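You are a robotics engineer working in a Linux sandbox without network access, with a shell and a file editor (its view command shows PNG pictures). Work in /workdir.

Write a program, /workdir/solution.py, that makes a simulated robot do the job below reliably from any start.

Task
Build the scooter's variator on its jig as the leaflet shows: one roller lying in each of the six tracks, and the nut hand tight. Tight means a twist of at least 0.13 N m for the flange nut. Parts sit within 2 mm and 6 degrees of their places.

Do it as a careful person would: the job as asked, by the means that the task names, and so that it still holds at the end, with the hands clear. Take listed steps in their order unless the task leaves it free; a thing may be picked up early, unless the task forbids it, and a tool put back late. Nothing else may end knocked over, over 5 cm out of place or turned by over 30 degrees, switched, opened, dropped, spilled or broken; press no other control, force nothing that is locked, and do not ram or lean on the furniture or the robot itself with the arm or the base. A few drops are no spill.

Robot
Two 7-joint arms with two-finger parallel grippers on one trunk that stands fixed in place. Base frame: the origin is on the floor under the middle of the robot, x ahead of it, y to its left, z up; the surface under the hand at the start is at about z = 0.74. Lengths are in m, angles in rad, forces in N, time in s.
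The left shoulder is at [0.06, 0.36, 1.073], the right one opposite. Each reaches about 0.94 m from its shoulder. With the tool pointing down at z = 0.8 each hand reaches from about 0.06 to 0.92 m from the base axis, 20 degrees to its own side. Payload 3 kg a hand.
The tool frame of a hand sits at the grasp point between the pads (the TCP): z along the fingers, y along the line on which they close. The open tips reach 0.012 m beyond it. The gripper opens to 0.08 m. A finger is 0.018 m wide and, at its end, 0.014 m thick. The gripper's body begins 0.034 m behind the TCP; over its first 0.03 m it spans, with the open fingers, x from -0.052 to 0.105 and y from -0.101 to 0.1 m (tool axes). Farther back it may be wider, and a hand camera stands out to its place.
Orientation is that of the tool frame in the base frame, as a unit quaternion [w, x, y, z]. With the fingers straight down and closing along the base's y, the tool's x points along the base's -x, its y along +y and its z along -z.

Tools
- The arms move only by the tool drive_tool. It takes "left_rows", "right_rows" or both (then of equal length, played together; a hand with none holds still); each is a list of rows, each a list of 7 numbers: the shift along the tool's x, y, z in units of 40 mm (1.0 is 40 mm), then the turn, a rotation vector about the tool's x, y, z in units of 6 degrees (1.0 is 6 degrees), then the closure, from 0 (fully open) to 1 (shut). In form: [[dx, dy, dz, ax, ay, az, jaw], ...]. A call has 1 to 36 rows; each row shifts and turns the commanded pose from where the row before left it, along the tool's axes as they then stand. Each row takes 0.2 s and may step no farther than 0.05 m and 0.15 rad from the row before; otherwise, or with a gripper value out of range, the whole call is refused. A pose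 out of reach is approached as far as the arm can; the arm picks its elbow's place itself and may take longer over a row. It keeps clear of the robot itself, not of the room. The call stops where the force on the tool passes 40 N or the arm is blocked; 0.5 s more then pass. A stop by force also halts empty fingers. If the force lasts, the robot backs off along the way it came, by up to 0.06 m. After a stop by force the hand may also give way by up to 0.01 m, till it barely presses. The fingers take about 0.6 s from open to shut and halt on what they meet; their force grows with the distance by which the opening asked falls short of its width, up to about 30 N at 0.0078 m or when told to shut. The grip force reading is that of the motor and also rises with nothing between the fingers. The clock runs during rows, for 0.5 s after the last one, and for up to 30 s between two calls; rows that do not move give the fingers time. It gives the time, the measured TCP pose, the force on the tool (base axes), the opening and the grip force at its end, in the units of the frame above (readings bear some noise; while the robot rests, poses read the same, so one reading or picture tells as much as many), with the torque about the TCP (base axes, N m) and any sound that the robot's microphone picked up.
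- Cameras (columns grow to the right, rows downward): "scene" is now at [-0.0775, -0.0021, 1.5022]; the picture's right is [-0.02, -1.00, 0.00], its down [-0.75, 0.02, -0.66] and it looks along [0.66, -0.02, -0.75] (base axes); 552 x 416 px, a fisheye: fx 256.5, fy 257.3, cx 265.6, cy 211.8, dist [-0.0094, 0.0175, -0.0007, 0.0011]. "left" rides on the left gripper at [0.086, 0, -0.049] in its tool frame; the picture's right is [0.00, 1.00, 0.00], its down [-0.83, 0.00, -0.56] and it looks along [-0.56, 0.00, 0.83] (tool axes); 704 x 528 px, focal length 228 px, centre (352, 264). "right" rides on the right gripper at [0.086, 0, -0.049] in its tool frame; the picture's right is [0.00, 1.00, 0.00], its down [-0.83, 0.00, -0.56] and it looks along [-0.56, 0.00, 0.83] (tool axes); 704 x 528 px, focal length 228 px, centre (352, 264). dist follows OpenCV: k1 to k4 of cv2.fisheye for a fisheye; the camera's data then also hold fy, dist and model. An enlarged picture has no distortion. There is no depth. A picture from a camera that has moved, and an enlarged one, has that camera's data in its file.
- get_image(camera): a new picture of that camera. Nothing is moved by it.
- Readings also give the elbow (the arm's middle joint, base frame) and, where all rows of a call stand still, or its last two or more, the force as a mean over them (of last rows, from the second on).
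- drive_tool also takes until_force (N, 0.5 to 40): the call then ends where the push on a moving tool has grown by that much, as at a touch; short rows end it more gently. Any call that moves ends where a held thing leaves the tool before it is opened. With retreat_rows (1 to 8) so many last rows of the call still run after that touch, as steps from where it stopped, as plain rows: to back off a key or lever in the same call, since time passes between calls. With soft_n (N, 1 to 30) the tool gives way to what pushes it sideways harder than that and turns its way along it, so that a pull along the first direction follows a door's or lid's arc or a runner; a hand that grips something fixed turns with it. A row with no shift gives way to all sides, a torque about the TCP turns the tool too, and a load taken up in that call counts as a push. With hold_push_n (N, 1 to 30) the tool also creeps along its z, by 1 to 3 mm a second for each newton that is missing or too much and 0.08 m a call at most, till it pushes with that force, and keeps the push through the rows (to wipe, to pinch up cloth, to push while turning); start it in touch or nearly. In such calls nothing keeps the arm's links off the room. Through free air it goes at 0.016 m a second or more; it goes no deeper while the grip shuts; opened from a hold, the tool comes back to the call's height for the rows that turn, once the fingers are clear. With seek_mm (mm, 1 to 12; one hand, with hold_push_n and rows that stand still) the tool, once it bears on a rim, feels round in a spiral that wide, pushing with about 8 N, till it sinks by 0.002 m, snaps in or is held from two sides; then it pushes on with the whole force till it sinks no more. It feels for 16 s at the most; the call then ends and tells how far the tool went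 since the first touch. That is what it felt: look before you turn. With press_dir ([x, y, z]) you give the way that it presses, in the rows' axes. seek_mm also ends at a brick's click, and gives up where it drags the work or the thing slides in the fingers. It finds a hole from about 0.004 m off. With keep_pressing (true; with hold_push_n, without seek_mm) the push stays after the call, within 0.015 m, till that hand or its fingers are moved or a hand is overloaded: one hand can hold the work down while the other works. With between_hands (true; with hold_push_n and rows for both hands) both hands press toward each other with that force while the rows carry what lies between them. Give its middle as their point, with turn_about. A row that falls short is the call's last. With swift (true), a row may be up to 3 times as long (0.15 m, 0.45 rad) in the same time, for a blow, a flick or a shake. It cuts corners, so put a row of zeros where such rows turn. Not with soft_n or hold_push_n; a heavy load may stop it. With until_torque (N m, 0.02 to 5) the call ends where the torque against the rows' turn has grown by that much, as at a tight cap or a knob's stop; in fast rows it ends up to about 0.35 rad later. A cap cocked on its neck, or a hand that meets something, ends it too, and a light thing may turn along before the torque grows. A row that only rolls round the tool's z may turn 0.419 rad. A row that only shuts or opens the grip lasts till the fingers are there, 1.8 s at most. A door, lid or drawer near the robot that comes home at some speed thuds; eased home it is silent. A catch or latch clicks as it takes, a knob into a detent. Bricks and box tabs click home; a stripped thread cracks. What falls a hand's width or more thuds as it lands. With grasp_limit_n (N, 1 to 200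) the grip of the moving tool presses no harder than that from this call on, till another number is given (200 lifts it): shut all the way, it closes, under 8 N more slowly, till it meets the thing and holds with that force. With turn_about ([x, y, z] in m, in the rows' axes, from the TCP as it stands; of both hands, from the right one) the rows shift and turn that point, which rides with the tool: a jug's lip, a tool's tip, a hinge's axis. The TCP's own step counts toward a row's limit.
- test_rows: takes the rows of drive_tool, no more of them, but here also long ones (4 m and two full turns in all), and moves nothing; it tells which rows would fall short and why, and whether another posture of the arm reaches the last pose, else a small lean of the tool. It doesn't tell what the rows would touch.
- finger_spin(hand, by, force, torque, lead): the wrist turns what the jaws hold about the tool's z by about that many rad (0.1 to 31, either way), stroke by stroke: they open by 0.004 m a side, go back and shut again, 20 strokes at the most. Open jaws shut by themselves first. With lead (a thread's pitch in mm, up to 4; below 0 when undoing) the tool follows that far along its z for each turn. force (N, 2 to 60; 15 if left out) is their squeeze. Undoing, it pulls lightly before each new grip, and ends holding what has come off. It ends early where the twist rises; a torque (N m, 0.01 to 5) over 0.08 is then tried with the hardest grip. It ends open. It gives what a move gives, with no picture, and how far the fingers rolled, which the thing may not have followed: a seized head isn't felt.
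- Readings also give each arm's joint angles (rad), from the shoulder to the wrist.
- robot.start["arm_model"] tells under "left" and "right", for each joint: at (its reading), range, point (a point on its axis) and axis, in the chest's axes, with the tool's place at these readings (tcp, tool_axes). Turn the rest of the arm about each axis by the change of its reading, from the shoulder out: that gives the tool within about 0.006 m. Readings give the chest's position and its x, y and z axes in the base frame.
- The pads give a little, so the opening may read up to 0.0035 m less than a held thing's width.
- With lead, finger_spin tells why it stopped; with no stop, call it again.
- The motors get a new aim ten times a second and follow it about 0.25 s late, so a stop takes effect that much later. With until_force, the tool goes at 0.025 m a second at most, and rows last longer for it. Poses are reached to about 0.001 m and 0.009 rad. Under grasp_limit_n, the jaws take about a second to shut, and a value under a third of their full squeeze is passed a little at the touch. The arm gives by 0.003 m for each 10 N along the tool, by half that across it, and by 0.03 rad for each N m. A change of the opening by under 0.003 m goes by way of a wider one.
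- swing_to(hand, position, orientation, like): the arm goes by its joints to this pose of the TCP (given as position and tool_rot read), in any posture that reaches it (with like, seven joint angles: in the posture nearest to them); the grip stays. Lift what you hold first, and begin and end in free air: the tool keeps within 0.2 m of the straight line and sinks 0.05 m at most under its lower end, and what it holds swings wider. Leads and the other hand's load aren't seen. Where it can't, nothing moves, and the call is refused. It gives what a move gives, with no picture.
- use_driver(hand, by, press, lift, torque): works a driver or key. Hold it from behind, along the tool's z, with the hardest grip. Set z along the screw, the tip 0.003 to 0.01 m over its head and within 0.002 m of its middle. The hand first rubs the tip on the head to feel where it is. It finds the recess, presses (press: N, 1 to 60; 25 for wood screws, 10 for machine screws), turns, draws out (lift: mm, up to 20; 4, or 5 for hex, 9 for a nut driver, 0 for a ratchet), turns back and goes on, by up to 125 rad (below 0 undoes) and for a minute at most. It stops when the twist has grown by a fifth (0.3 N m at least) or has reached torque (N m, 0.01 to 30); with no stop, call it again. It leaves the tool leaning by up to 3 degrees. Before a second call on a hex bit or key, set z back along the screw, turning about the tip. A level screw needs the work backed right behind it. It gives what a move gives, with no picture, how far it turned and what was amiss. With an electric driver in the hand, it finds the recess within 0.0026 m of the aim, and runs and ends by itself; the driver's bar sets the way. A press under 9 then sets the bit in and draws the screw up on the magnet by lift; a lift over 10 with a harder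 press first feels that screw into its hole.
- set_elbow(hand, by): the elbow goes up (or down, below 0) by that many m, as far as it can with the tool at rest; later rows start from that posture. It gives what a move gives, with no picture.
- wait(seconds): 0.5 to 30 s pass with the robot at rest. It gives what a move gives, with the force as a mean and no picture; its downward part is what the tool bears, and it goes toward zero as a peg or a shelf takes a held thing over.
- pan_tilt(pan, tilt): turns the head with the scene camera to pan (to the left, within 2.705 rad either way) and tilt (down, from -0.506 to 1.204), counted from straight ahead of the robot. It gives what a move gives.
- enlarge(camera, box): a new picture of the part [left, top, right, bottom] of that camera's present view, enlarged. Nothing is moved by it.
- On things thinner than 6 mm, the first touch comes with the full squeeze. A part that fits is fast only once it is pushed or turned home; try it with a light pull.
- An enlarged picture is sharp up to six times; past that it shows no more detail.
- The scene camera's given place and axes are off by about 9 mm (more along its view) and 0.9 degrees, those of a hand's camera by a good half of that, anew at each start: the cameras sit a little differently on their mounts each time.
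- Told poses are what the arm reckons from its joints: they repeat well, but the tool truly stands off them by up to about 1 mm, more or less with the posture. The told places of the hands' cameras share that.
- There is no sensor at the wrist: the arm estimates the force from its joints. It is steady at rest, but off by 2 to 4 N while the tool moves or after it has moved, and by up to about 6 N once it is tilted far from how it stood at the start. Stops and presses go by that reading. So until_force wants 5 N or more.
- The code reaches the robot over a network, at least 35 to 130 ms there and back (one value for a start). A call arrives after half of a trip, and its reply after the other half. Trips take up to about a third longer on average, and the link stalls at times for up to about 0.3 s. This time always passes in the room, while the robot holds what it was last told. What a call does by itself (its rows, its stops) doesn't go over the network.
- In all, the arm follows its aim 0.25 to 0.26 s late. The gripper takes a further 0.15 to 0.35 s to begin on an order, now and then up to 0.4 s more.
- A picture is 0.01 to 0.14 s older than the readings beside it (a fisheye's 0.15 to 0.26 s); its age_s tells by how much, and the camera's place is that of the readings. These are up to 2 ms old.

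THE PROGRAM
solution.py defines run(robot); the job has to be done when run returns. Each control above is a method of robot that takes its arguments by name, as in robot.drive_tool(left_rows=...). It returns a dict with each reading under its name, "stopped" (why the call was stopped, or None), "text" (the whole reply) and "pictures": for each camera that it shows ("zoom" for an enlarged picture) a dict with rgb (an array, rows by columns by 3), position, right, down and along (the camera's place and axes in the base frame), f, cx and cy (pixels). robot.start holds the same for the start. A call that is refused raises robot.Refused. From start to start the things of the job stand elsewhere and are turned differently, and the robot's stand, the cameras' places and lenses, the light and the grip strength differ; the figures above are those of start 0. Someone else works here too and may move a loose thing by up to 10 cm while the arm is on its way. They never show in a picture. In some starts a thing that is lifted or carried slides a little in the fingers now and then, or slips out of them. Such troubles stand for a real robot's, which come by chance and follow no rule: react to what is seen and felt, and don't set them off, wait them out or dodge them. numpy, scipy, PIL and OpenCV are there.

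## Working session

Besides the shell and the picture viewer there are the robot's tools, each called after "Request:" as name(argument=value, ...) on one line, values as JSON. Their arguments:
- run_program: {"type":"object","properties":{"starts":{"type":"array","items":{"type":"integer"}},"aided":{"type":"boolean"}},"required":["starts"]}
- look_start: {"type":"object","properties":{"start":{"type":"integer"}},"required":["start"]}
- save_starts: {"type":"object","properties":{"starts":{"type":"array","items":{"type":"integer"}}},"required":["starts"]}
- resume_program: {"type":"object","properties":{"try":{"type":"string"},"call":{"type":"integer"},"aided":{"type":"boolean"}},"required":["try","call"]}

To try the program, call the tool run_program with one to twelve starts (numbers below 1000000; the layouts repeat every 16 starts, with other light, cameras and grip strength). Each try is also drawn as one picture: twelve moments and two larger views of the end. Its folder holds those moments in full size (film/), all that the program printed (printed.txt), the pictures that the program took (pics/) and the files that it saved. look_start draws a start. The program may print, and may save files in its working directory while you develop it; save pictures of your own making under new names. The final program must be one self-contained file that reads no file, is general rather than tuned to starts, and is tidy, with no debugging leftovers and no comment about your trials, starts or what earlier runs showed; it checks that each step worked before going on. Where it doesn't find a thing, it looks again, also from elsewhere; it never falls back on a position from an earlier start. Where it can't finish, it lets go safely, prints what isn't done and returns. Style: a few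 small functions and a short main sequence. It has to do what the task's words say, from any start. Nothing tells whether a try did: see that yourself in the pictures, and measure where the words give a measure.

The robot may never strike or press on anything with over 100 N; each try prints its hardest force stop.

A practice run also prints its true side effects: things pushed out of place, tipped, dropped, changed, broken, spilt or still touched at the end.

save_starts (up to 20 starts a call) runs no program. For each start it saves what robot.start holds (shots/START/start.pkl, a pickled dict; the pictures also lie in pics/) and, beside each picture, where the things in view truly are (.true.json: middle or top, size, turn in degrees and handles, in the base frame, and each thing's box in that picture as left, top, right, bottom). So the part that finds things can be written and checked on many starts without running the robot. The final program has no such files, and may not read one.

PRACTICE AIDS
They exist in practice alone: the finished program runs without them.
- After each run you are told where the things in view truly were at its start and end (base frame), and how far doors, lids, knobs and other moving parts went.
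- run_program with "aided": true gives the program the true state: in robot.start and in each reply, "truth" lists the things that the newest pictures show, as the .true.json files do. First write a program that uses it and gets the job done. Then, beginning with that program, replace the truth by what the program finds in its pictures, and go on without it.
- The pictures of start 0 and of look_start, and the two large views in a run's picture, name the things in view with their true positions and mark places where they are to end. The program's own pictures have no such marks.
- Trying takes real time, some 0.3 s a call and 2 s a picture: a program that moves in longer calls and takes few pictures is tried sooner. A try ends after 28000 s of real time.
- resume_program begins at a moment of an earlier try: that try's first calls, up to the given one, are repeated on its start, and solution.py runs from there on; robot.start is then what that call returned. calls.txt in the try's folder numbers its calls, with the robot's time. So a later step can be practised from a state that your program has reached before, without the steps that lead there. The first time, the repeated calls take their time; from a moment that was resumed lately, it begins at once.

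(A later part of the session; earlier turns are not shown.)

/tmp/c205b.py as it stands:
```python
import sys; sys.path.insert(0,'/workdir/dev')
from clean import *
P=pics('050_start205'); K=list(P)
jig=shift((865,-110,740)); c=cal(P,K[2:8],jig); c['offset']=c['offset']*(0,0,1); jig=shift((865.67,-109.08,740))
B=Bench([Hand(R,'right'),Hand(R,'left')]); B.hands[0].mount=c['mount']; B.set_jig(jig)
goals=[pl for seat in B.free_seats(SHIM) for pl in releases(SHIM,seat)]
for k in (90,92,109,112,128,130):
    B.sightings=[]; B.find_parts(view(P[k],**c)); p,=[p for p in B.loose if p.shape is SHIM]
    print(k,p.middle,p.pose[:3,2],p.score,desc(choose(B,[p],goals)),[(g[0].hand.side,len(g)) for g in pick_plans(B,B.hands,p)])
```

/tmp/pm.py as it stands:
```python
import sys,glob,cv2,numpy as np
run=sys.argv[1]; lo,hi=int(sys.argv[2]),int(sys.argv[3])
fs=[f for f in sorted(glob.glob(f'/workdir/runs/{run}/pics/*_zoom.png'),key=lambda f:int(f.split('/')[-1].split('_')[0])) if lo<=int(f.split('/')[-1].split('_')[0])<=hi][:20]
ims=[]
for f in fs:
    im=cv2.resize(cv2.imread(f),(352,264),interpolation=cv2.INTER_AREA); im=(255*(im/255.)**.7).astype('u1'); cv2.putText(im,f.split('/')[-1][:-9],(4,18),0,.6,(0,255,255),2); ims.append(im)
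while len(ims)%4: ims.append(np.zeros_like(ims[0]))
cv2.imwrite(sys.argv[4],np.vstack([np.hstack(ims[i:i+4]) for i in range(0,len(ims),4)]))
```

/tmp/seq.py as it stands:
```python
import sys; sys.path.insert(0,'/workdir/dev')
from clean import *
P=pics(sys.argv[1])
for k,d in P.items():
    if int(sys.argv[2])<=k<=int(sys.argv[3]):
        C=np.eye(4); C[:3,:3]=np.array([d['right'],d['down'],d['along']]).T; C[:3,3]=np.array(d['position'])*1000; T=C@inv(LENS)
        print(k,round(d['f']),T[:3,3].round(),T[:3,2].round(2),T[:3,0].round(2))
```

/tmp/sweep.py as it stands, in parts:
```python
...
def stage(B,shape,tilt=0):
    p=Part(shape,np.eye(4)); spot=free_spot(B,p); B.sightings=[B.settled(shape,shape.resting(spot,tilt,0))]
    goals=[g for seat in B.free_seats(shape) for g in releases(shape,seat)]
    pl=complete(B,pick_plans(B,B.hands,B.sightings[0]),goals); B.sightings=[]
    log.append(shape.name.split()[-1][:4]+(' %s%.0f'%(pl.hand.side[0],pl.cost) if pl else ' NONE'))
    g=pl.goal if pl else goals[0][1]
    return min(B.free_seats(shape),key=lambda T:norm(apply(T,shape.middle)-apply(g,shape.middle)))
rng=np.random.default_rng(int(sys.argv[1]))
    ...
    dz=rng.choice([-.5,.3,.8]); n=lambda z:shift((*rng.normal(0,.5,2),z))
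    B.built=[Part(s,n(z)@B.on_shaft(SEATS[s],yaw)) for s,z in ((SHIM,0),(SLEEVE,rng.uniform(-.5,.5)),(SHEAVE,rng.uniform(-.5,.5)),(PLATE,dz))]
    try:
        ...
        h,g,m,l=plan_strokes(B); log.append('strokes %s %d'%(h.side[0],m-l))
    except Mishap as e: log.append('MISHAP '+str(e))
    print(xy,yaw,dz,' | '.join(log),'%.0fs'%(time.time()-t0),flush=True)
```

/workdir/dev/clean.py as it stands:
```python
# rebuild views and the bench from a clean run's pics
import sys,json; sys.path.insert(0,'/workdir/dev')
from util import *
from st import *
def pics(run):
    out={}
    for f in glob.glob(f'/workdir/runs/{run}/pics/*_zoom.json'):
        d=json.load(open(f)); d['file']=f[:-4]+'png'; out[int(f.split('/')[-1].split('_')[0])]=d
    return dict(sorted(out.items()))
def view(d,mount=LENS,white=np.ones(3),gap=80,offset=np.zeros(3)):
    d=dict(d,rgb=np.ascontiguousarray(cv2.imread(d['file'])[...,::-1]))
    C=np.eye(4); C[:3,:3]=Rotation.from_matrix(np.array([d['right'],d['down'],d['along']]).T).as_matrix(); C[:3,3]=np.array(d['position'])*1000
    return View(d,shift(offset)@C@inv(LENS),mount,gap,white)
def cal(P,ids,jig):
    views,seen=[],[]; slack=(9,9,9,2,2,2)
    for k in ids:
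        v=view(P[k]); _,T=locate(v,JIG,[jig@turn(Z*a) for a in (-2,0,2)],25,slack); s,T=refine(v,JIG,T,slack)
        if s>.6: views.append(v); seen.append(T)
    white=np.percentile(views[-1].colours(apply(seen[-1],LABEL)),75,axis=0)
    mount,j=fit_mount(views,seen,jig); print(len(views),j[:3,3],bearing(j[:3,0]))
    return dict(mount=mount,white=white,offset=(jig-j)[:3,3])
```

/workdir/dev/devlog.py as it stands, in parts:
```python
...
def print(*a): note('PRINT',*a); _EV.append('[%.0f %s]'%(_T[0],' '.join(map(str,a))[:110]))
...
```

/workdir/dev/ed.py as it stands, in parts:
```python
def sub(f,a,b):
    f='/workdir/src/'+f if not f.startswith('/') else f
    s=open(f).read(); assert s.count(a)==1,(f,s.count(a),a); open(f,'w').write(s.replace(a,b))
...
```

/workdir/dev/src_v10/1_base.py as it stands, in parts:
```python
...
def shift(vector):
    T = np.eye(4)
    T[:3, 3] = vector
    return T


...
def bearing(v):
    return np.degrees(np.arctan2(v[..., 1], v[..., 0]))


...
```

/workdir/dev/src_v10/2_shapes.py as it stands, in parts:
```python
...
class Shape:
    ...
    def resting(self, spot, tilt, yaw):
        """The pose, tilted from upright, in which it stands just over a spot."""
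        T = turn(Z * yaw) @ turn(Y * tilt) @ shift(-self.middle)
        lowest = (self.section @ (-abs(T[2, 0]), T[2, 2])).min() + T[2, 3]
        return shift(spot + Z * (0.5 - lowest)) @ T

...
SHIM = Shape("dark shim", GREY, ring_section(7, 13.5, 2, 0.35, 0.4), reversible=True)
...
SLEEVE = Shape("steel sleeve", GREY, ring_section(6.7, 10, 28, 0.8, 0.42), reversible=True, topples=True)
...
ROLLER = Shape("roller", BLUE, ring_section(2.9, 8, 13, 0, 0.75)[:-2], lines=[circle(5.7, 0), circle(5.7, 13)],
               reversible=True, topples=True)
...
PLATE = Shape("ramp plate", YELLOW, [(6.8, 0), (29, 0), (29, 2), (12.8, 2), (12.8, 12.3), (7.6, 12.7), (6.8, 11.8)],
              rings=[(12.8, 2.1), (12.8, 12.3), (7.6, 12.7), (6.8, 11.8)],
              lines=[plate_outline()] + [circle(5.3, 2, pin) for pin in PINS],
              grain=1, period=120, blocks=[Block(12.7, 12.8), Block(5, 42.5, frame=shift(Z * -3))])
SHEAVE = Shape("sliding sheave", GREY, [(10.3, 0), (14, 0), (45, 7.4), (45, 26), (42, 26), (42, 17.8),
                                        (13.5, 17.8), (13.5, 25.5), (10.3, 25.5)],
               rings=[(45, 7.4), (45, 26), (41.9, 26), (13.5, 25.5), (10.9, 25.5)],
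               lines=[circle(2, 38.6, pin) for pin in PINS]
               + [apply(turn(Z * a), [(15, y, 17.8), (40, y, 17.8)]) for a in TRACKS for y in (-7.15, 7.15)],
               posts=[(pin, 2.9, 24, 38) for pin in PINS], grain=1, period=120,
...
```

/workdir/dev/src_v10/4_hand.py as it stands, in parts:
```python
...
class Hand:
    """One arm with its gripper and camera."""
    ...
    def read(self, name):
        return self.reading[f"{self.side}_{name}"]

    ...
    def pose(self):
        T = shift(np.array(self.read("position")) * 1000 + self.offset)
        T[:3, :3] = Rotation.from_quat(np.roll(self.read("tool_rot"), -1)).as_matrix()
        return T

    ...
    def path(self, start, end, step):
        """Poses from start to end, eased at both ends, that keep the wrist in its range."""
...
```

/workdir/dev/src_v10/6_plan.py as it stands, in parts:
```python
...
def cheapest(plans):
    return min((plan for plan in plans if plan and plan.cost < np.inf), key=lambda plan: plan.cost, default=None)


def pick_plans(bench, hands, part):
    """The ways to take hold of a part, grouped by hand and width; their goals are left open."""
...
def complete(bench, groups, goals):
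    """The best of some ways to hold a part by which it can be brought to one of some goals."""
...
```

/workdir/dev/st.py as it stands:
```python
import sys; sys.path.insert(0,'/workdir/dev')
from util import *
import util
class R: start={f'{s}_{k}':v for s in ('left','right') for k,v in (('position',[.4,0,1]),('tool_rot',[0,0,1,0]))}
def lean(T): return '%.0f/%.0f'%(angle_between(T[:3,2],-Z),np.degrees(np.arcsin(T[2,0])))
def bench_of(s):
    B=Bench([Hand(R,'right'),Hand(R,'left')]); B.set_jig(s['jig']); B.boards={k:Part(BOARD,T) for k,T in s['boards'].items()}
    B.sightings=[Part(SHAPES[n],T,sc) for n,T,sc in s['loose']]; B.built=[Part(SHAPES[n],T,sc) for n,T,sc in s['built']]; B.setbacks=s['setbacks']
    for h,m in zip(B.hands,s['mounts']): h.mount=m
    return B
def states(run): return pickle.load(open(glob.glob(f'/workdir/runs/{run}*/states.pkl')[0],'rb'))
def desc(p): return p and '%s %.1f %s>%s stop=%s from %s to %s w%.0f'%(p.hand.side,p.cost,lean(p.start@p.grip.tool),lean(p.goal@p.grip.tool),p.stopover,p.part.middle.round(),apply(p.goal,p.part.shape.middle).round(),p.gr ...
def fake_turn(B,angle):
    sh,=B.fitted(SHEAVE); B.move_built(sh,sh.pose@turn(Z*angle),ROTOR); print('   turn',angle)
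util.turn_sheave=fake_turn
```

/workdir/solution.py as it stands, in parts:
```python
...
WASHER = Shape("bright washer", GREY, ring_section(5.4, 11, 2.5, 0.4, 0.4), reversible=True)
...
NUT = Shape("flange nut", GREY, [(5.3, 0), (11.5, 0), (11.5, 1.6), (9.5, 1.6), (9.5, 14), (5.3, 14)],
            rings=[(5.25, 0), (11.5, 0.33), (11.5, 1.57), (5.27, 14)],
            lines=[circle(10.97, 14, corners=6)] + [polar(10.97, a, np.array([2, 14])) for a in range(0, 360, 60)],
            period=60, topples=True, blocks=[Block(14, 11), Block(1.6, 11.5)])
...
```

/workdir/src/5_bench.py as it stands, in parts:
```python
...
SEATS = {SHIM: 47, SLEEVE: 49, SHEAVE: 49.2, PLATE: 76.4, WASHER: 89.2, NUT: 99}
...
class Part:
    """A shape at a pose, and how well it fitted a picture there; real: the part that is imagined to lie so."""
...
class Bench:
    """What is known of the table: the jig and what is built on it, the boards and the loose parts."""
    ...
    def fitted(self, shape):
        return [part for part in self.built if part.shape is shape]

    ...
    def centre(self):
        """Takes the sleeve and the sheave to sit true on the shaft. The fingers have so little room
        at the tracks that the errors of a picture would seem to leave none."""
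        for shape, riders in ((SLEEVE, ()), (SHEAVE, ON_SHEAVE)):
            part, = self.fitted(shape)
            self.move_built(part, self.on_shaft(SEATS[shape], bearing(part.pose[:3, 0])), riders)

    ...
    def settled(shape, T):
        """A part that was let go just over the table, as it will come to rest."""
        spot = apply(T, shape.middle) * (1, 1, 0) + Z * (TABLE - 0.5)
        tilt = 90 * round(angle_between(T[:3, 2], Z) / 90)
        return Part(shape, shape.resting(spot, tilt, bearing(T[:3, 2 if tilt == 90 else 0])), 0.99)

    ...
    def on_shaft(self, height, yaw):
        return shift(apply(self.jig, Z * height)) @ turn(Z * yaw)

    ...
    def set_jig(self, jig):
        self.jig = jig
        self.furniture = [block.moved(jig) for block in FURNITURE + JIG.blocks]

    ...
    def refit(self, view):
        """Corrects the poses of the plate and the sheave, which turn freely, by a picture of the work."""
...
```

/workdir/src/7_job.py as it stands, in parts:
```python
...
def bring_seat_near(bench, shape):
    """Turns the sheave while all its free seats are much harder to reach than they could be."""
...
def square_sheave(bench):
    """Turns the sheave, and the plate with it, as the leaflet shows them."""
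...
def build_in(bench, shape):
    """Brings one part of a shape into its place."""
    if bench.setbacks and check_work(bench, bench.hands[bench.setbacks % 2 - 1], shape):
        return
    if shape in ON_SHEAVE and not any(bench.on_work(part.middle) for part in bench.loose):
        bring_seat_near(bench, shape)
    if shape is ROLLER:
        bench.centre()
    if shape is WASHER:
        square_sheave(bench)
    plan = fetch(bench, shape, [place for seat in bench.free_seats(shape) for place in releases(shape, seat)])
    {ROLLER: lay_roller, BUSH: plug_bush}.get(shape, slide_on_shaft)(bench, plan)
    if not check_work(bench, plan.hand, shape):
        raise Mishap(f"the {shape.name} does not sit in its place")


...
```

```bash
cd /workdir; export OMP_NUM_THREADS=1; timeout 250 python /tmp/sweep.py 1 "[(815,-160),(815,-10),(815,40),(815,-110),(765,-60),(715,-10),(715,-160),(665,40),(665,-110)]" "(10,70)"; python - <<'E'
s=open('/tmp/sweep.py').read()
i=s.index("    B.built=[Part(s,n(z)"); j=s.index("    except Mishap")
s=s[:i]+'''    try:
        for sh in (SHIM,SLEEVE): B.built.append(Part(sh,n(rng.uniform(-.6,.8))@stage(B,sh)))
        stage(B,SHEAVE); B.built.append(Part(SHEAVE,n(dz)@B.on_shaft(SEATS[SHEAVE],yaw)))
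        for k in range(6):
            bring_seat_near(B,ROLLER); B.centre(); B.built.append(Part(ROLLER,stage(B,ROLLER,90)))
        stage(B,PLATE)
'''+s[j:]
s=s.replace("B.sightings=[B.settled(shape,shape.resting(spot,tilt,0))]","B.sightings=[B.settled(shape,shape.resting(spot,tilt,a)) for a in ((0,30,60,90,120,150) if tilt else (0,15,30,45) if shape.period==120 else (0,))]; S=B.sightings")
s=s.replace("pl=complete(B,pick_plans(B,B.hands,B.sightings[0]),goals); B.sightings=[]","B.sightings=[]; pl=cheapest([complete(B,pick_plans(B,B.hands,p),goals) for p in S])")
open('/tmp/sweep2.py','w').write(s)
E
timeout 250 python /tmp/sweep2.py 2 "[(865,-10),(865,-110),(815,-160),(815,40)]" "(5,45,85)"
```

```text
(815, -160) 10 -0.5 bush r1 | bush r2 | bush r4 | T52 | wash r7 | nut r2 | strokes r 190 7s
(815, -160) 70 -0.5 bush r1 | bush r3 | bush r4 | T-8 | wash r7 | nut r2 | strokes r 190 7s
(815, -10) 10 0.8 bush l5 | bush r6 | T-60 | T-60 | bush r6 | T52 | wash r12 | nut r4 | strokes r 70 12s
(815, -10) 70 0.3 bush r3 | bush r6 | T60 | bush l4 | T52 | wash r12 | nut r4 | strokes r 70 10s
(815, 40) 10 0.8 bush l4 | T-30 | bush l4 | T-60 | T-60 | bush l4 | T-38 | wash l12 | nut l4 | strokes l 70 15s
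(815, 40) 70 -0.5 bush l3 | bush l5 | bush l6 | T-8 | wash l12 | nut l4 | strokes l 70 7s
(815, -110) 10 -0.5 bush r2 | bush r2 | bush r4 | T52 | wash r8 | nut r3 | strokes r 190 8s
(815, -110) 70 0.8 bush r2 | bush r4 | bush r6 | T-8 | wash r8 | nut r3 | strokes r 190 7s
(765, -60) 10 0.8 bush r2 | bush r2 | bush r4 | T52 | wash r6 | nut r1 | strokes r 190 11s
(765, -60) 70 0.3 bush r1 | bush r2 | bush r3 | T-8 | wash r6 | nut r1 | strokes r 190 11s
(715, -10) 10 0.3 bush r1 | bush l1 | bush r2 | T52 | wash r6 | nut l1 | strokes r 190 13s
(715, -10) 70 0.8 bush r2 | bush l2 | bush r2 | T-8 | wash r6 | nut l1 | strokes r 190 14s
(715, -160) 10 0.8 bush r2 | bush r2 | bush r2 | T52 | wash r6 | nut r1 | strokes r 190 11s
(715, -160) 70 0.8 bush r1 | bush r1 | bush r1 | T-8 | wash r6 | nut r1 | strokes r 190 12s
(665, 40) 10 0.8 bush l2 | bush l2 | bush r2 | T52 | wash r6 | nut l1 | strokes l 190 15s
(665, 40) 70 0.3 bush l1 | bush r1 | bush r1 | T-8 | wash l6 | nut l1 | strokes l 190 15s
(665, -110) 10 0.8 bush r2 | bush l2 | bush r2 | T52 | wash r6 | nut r1 | strokes r 190 13s
(665, -110) 70 -0.5 bush r1 | bush r1 | bush r1 | T-8 | wash r6 | nut r1 | strokes r 190 12s
(865, -10) 5 0.3 shim r16 | slee r6 | shea l14 | roll r13 | T45 | roll r11 | T60 | roll r11 | T60 | roll r11 | T60 | roll r11 | T60 | roll r11 | plat r11 9s
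(865, -10) 45 0.8 shim r16 | slee r6 | shea l13 | roll r11 | T-45 | roll r12 | T-60 | roll r12 | T-60 | roll r12 | T-60 | roll r12 | T-60 | roll r12 | plat r10 8s
(865, -10) 85 0.8 shim r17 | slee r6 | shea l14 | T15 | roll r13 | T-45 | roll r13 | T-60 | roll r13 | T-60 | roll r13 | T-60 | roll r13 | T-60 | roll r13 | plat r10 8s
(865, -110) 5 0.8 shim r13 | slee r4 | shea r10 | roll r7 | roll r7 | T60 | roll r8 | T60 | roll r8 | T60 | roll r8 | T60 | roll r8 | plat r6 10s
(865, -110) 45 -0.5 shim r13 | slee r4 | shea r10 | roll r6 | T30 | roll r7 | T60 | roll r7 | T60 | roll r7 | T60 | roll r7 | T60 | roll r7 | plat r7 11s
(865, -110) 85 0.8 shim r13 | slee r4 | shea r10 | roll r5 | roll r9 | T45 | roll r7 | T60 | roll r7 | T60 | roll r7 | T60 | roll r7 | plat r7 10s
(815, -160) 5 0.3 shim r8 | slee r1 | shea r4 | roll r4 | roll r5 | roll r6 | roll r7 | T60 | roll r7 | T60 | roll r7 | plat r2 17s
(815, -160) 45 -0.5 shim r8 | slee r1 | shea r4 | roll r4 | roll r5 | roll r6 | T45 | roll r5 | T60 | roll r5 | T60 | roll r5 | plat r3 17s
(815, -160) 85 0.3 shim r8 | slee r1 | shea r4 | roll r4 | roll r5 | roll r6 | T-15 | roll r5 | T-60 | roll r5 | T-60 | roll r5 | plat r2 17s
(815, 40) 5 0.8 shim l12 | slee l2 | shea l8 | roll l5 | roll l6 | T45 | roll l6 | T60 | roll l6 | T60 | roll l6 | T60 | roll l6 | plat l4 14s
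(815, 40) 45 0.8 shim l12 | slee l2 | shea l8 | roll l4 | roll l6 | T-45 | roll l6 | T-60 | roll l6 | T-60 | roll l6 | T-60 | roll l6 | plat l5 14s
(815, 40) 85 0.3 shim l12 | slee l2 | shea l8 | roll l4 | roll l6 | T-30 | roll l5 | T-60 | roll l5 | T-60 | roll l5 | T-60 | roll l5 | plat l4 15s
```

```bash
cd /workdir; export OMP_NUM_THREADS=1; cat src/[1-8]_*.py > solution.py; python -c "import solution"; awk 'length>120' solution.py; cat runs/050_start203/printed.txt; python /tmp/seq.py 050_start203 0 2000 | tail -40; ls runs/050_start203/film
```

```text
193 634 [ 683. -118.  851.] [-0.23  0.12 -0.96] [-0.85  0.45  0.27]
198 634 [ 682. -117.  851.] [-0.23  0.12 -0.97] [-0.85  0.46  0.26]
204 687 [646. -61. 892.] [ 0.16 -0.39 -0.91] [ 0.34 -0.84  0.42]
207 1244 [ 473. -294.  818.] [ 0.01 -0.5  -0.86] [-0.12 -0.86  0.5 ]
209 1227 [ 491. -322.  815.] [-0.26  0.02 -0.97] [-0.96  0.08  0.26]
216 1365 [ 526. -140.  783.] [-0.22  0.13 -0.97] [-0.84  0.48  0.26]
221 1333 [ 529. -133.  824.] [-0.13 -0.22 -0.97] [-0.48 -0.84  0.26]
228 1364 [ 653. -102.  850.] [ 0.23 -0.12 -0.97] [ 0.85 -0.45  0.26]
229 647 [ 653. -102.  850.] [ 0.23 -0.12 -0.97] [ 0.85 -0.45  0.26]
235 693 [646. -61. 892.] [ 0.16 -0.39 -0.91] [ 0.34 -0.84  0.42]
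238 1300 [ 606. -569.  826.] [-0.47  0.18 -0.87] [-0.81  0.31  0.5 ]
244 1365 [ 521. -133.  784.] [ 0.33 -0.58 -0.74] [ 0.37 -0.64  0.67]
250 1336 [ 531. -136.  823.] [-0.22 -0.13 -0.97] [-0.84 -0.48  0.26]
256 1364 [ 665. -125.  852.] [-0.01  0.26 -0.97] [-0.05  0.96  0.26]
257 649 [ 666. -125.  852.] [-0.01  0.26 -0.97] [-0.05  0.96  0.26]
262 636 [ 666. -128.  851.] [-0.01  0.26 -0.96] [-0.05  0.96  0.26]
269 686 [646. -60. 891.] [ 0.16 -0.39 -0.91] [ 0.34 -0.84  0.42]
271 818 [623.  95. 841.] [ 0.01 -0.   -1.  ] [-1.   -0.09 -0.01]
278 740 [ 667. -108.  866.] [ 0. -0. -1.] [-0.47 -0.88 -0.  ]
284 835 [ 658. -113.  894.] [-0.    0.01 -1.  ] [-0.93 -0.38  0.  ]
286 1365 [ 684. -250.  833.] [ 0.  0. -1.] [-0.5  -0.86 -0.  ]
293 1364 [680. -80. 852.] [ 0.  0. -1.] [-0.84 -0.54 -0.  ]
301 841 [ 658. -114.  894.] [ 0.    0.01 -1.  ] [-0.92 -0.38 -0.  ]
303 1364 [ 639. -512.  833.] [ 0.  0. -1.] [-1.  0. -0.]
310 1364 [ 633. -108.  853.] [ 0.01  0.   -1.  ] [-0.86 -0.51 -0.01]
318 840 [ 658. -113.  894.] [-0.  0. -1.] [-0.92 -0.38  0.  ]
320 1365 [ 600. -258.  834.] [ 0. -0. -1.] [-0.86 -0.5  -0.  ]
327 1364 [ 684. -136.  853.] [ 0.01 -0.   -1.  ] [-0.88  0.47 -0.01]
336 840 [ 658. -113.  894.] [ 0.  0. -1.] [-0.92 -0.38 -0.  ]
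339 1248 [520. 120. 832.] [-0. -0. -1.] [-0.54 -0.84  0.  ]
345 1365 [ 665. -109.  858.] [-0.  0. -1.] [-0.68 -0.73 -0.  ]
351 834 [ 659. -113.  894.] [ 0.  0. -1.] [-0.92 -0.38 -0.  ]
353 1242 [558. -79. 817.] [ 0.01  0.   -1.  ] [-0.97  0.25 -0.  ]
360 1365 [ 664. -110.  866.] [ 0.  0. -1.] [-0.85 -0.52 -0.  ]
366 840 [ 658. -113.  895.] [ 0.  0. -1.] [-0.92 -0.38 -0.  ]
368 1365 [ 665. -109.  876.] [ 0. -0. -1.] [ 0.34 -0.94  0.  ]
380 1268 [ 665. -110.  855.] [ 0. -0. -1.] [-0.63  0.77 -0.  ]
390 1270 [ 665. -110.  853.] [ 0. -0. -1.] [-0.63  0.78 -0.  ]
401 1275 [ 665. -109.  851.] [ 0. -0. -1.] [-0.63  0.78 -0.  ]
426 1287 [ 664. -109.  849.] [-0.  0. -1.] [-0.63  0.77  0.01]
00_0s.png
01_28s.png
02_59s.png
03_93s.png
04_122s.png
05_164s.png
06_220s.png
07_288s.png
08_359s.png
09_477s.png
10_591s.png
11_730s.png
```

```bash
cd /workdir; export OMP_NUM_THREADS=1; python /tmp/pm.py 050_start203 278 430 /tmp/m.png; cat > /tmp/c203.py <<'E'
import sys; sys.path.insert(0,'/workdir/dev')
from clean import *
P=pics('050_start203'); K=list(P)
jig=shift((665,-110,740)); c=cal(P,K[2:8],jig)
B=Bench([Hand(R,'right'),Hand(R,'left')]); B.hands[0].mount=c['mount']; B.set_jig(jig)
B.built=[Part(s,B.on_shaft(SEATS[s],62)) for s in (SHIM,SLEEVE,SHEAVE,PLATE)]
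for k in (284,301,318,336,351,366):
    B.refit(view(P[k],**c)); print(k,bearing(B.fitted(PLATE)[0].pose[:3,0]),bearing(B.fitted(SHEAVE)[0].pose[:3,0]))
E
python /tmp/c203.py; tail -32 runs/050_start203/calls.txt | head -3
```

```text
6 [ 665.3  -109.42  741.48] -0.264430769788127
284 62.11271188536014 61.82702273214269
301 61.36444939381802 60.10444764085699
318 61.30572074027483 61.87723418026681
336 61.30572074027483 58.35235490666368
351 68.31160380881167 68.95924938308286
366 68.23834692580148 68.95445933558315
364 684.3 s drive_tool
365 685.5 s drive_tool
366 686.6 s drive_tool
```

View /tmp/m.png

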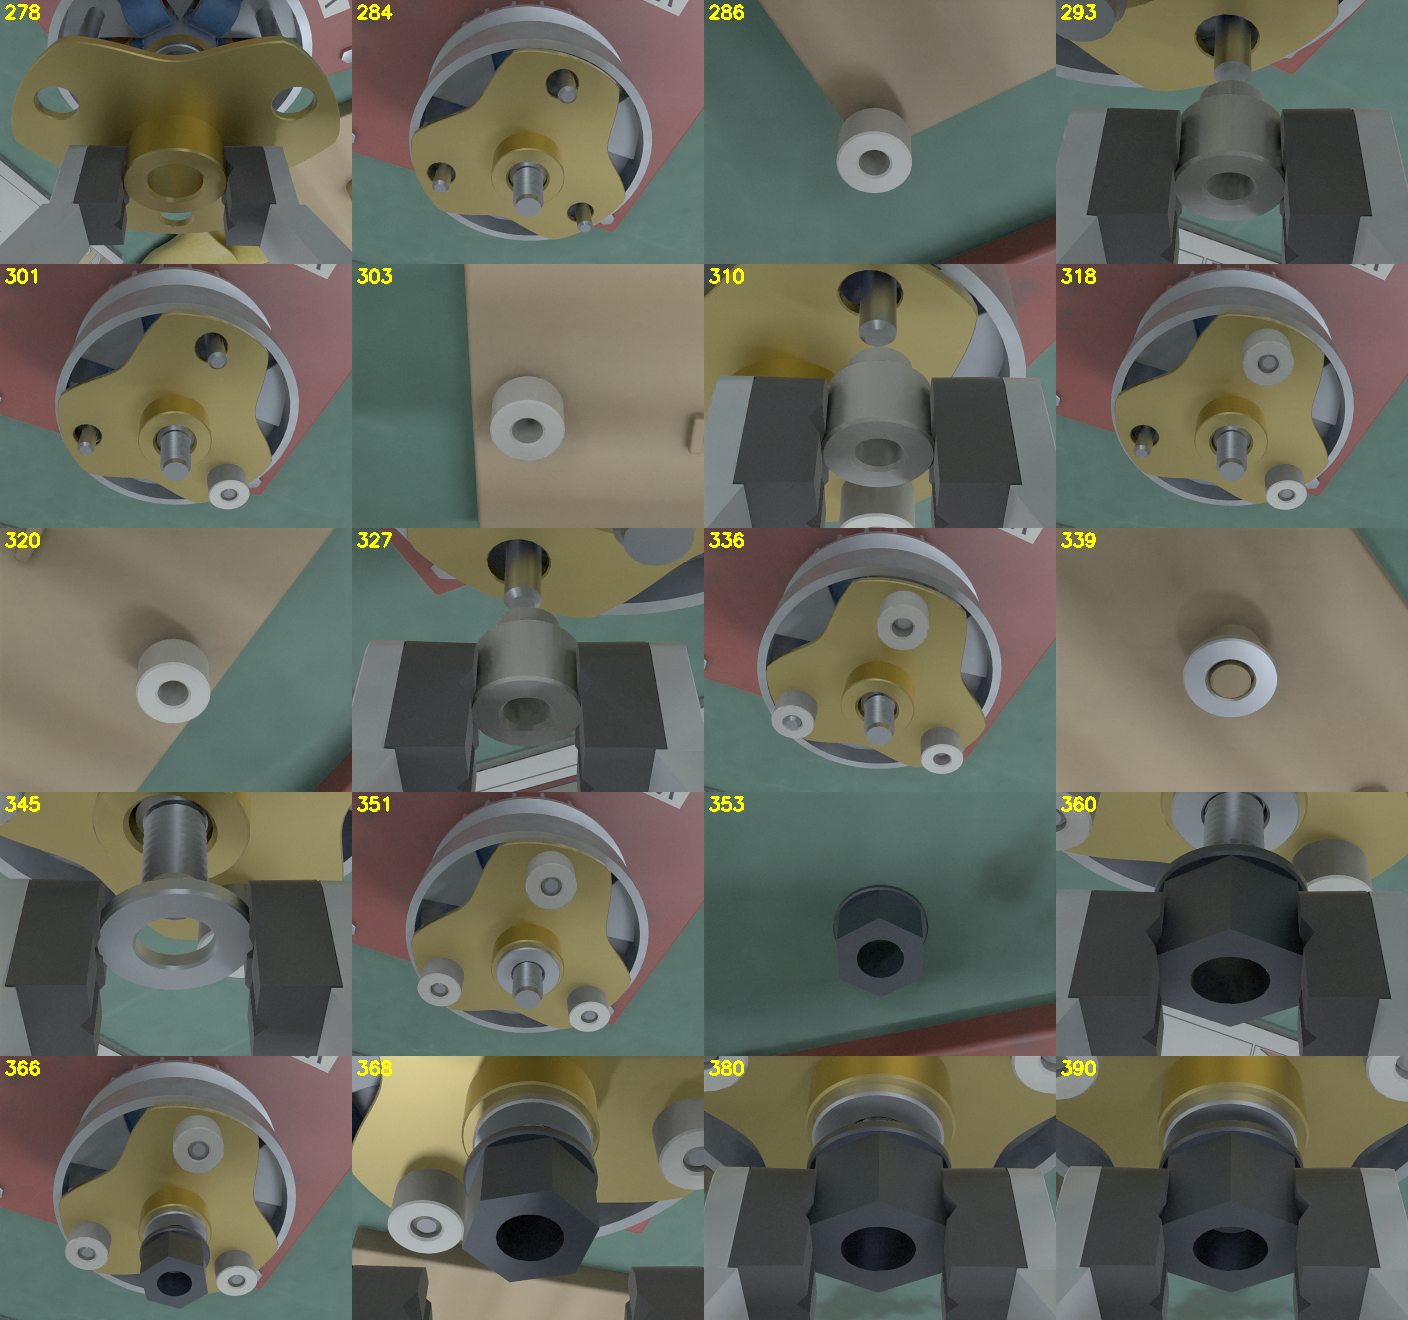

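```bash
cd /workdir; export OMP_NUM_THREADS=1; python - <<'E'
import sys; sys.path.insert(0,'/workdir/dev')
from ed import *
sub('7_job.py',"""    if shape is WASHER:
        square_sheave(bench)""","""    if shape in (WASHER, NUT):
        square_sheave(bench)""")
E
cat src/[1-8]_*.py > solution.py; python -c "import solution"; awk 'length>120' solution.py; rm -rf dev/src_v11; cp -r src dev/src_v11; diff -r dev/src_v10 src; python /tmp/c205b.py | cut -c1-120; grep -n "print\|open(\|import" solution.py
```

```text
diff -r dev/src_v10/5_bench.py src/5_bench.py
176a177,179
>                 if shape.height < 3:  # a thin ring that seemed sunk into its floor would leave nothing to grip
>                     floor = max([TABLE] + [slab.summit for slab in self.slabs if slab.top == lift])
>                     T = raised(T, max(floor - apply(T, shape.corners)[:, 2].min(), 0))
diff -r dev/src_v10/7_job.py src/7_job.py
293c293
<     grips = [grip for grip in GRIPS[shape] if (grip.width == 13 if shape is ROLLER else grip.cost < 0.4)]
---
>     grips = [grip for grip in GRIPS[shape] if (grip.width == 13 if shape is ROLLER else grip.cost < 1.2)]
367c367
<     if shape is WASHER:
---
>     if shape in (WASHER, NUT):
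6 [ 865.67 -109.08  740.94] 0.06722038789269341
90 [725.3  -34.18 741.01] [ 0. -0.  1.] 0.7695810636755295 right 13.3 20/20>20/20 stop=False from [725. -34. 741.] to [ 
92 [725.29 -33.94 741.  ] [-0. -0.  1.] 0.8887248402224924 right 13.4 20/20>20/20 stop=False from [725. -34. 741.] to [ 
109 [737.47 -47.48 741.03] [ 0. -0.  1.] 0.7313512034989996 right 13.3 20/20>20/20 stop=False from [737. -47. 741.] to [
112 [738.02 -47.49 741.17] [-0. -0.  1.] 0.8898123337017944 right 13.0 20/20>20/20 stop=False from [738. -47. 741.] to [
128 [751.16 -62.77 741.02] [ 0. -0.  1.] 0.7301860576295087 right 13.4 20/20>20/20 stop=False from [751. -63. 741.] to [
130 [750.97 -62.76 741.  ] [-0. -0.  1.] 0.8856340005040874 right 13.4 20/20>20/20 stop=False from [751. -63. 741.] to [
7:import contextlib
8:import copy
9:import functools
10:import itertools
11:from typing import NamedTuple
13:import cv2
14:import numpy as np
15:from scipy.optimize import least_squares
16:from scipy.spatial.transform import Rotation
1711:            print(f"Setback: {mishap}.")
1725:        print(f"Not done: the nut is not tight; parts not built in: {', '.join(missing) or 'none'}.")
```

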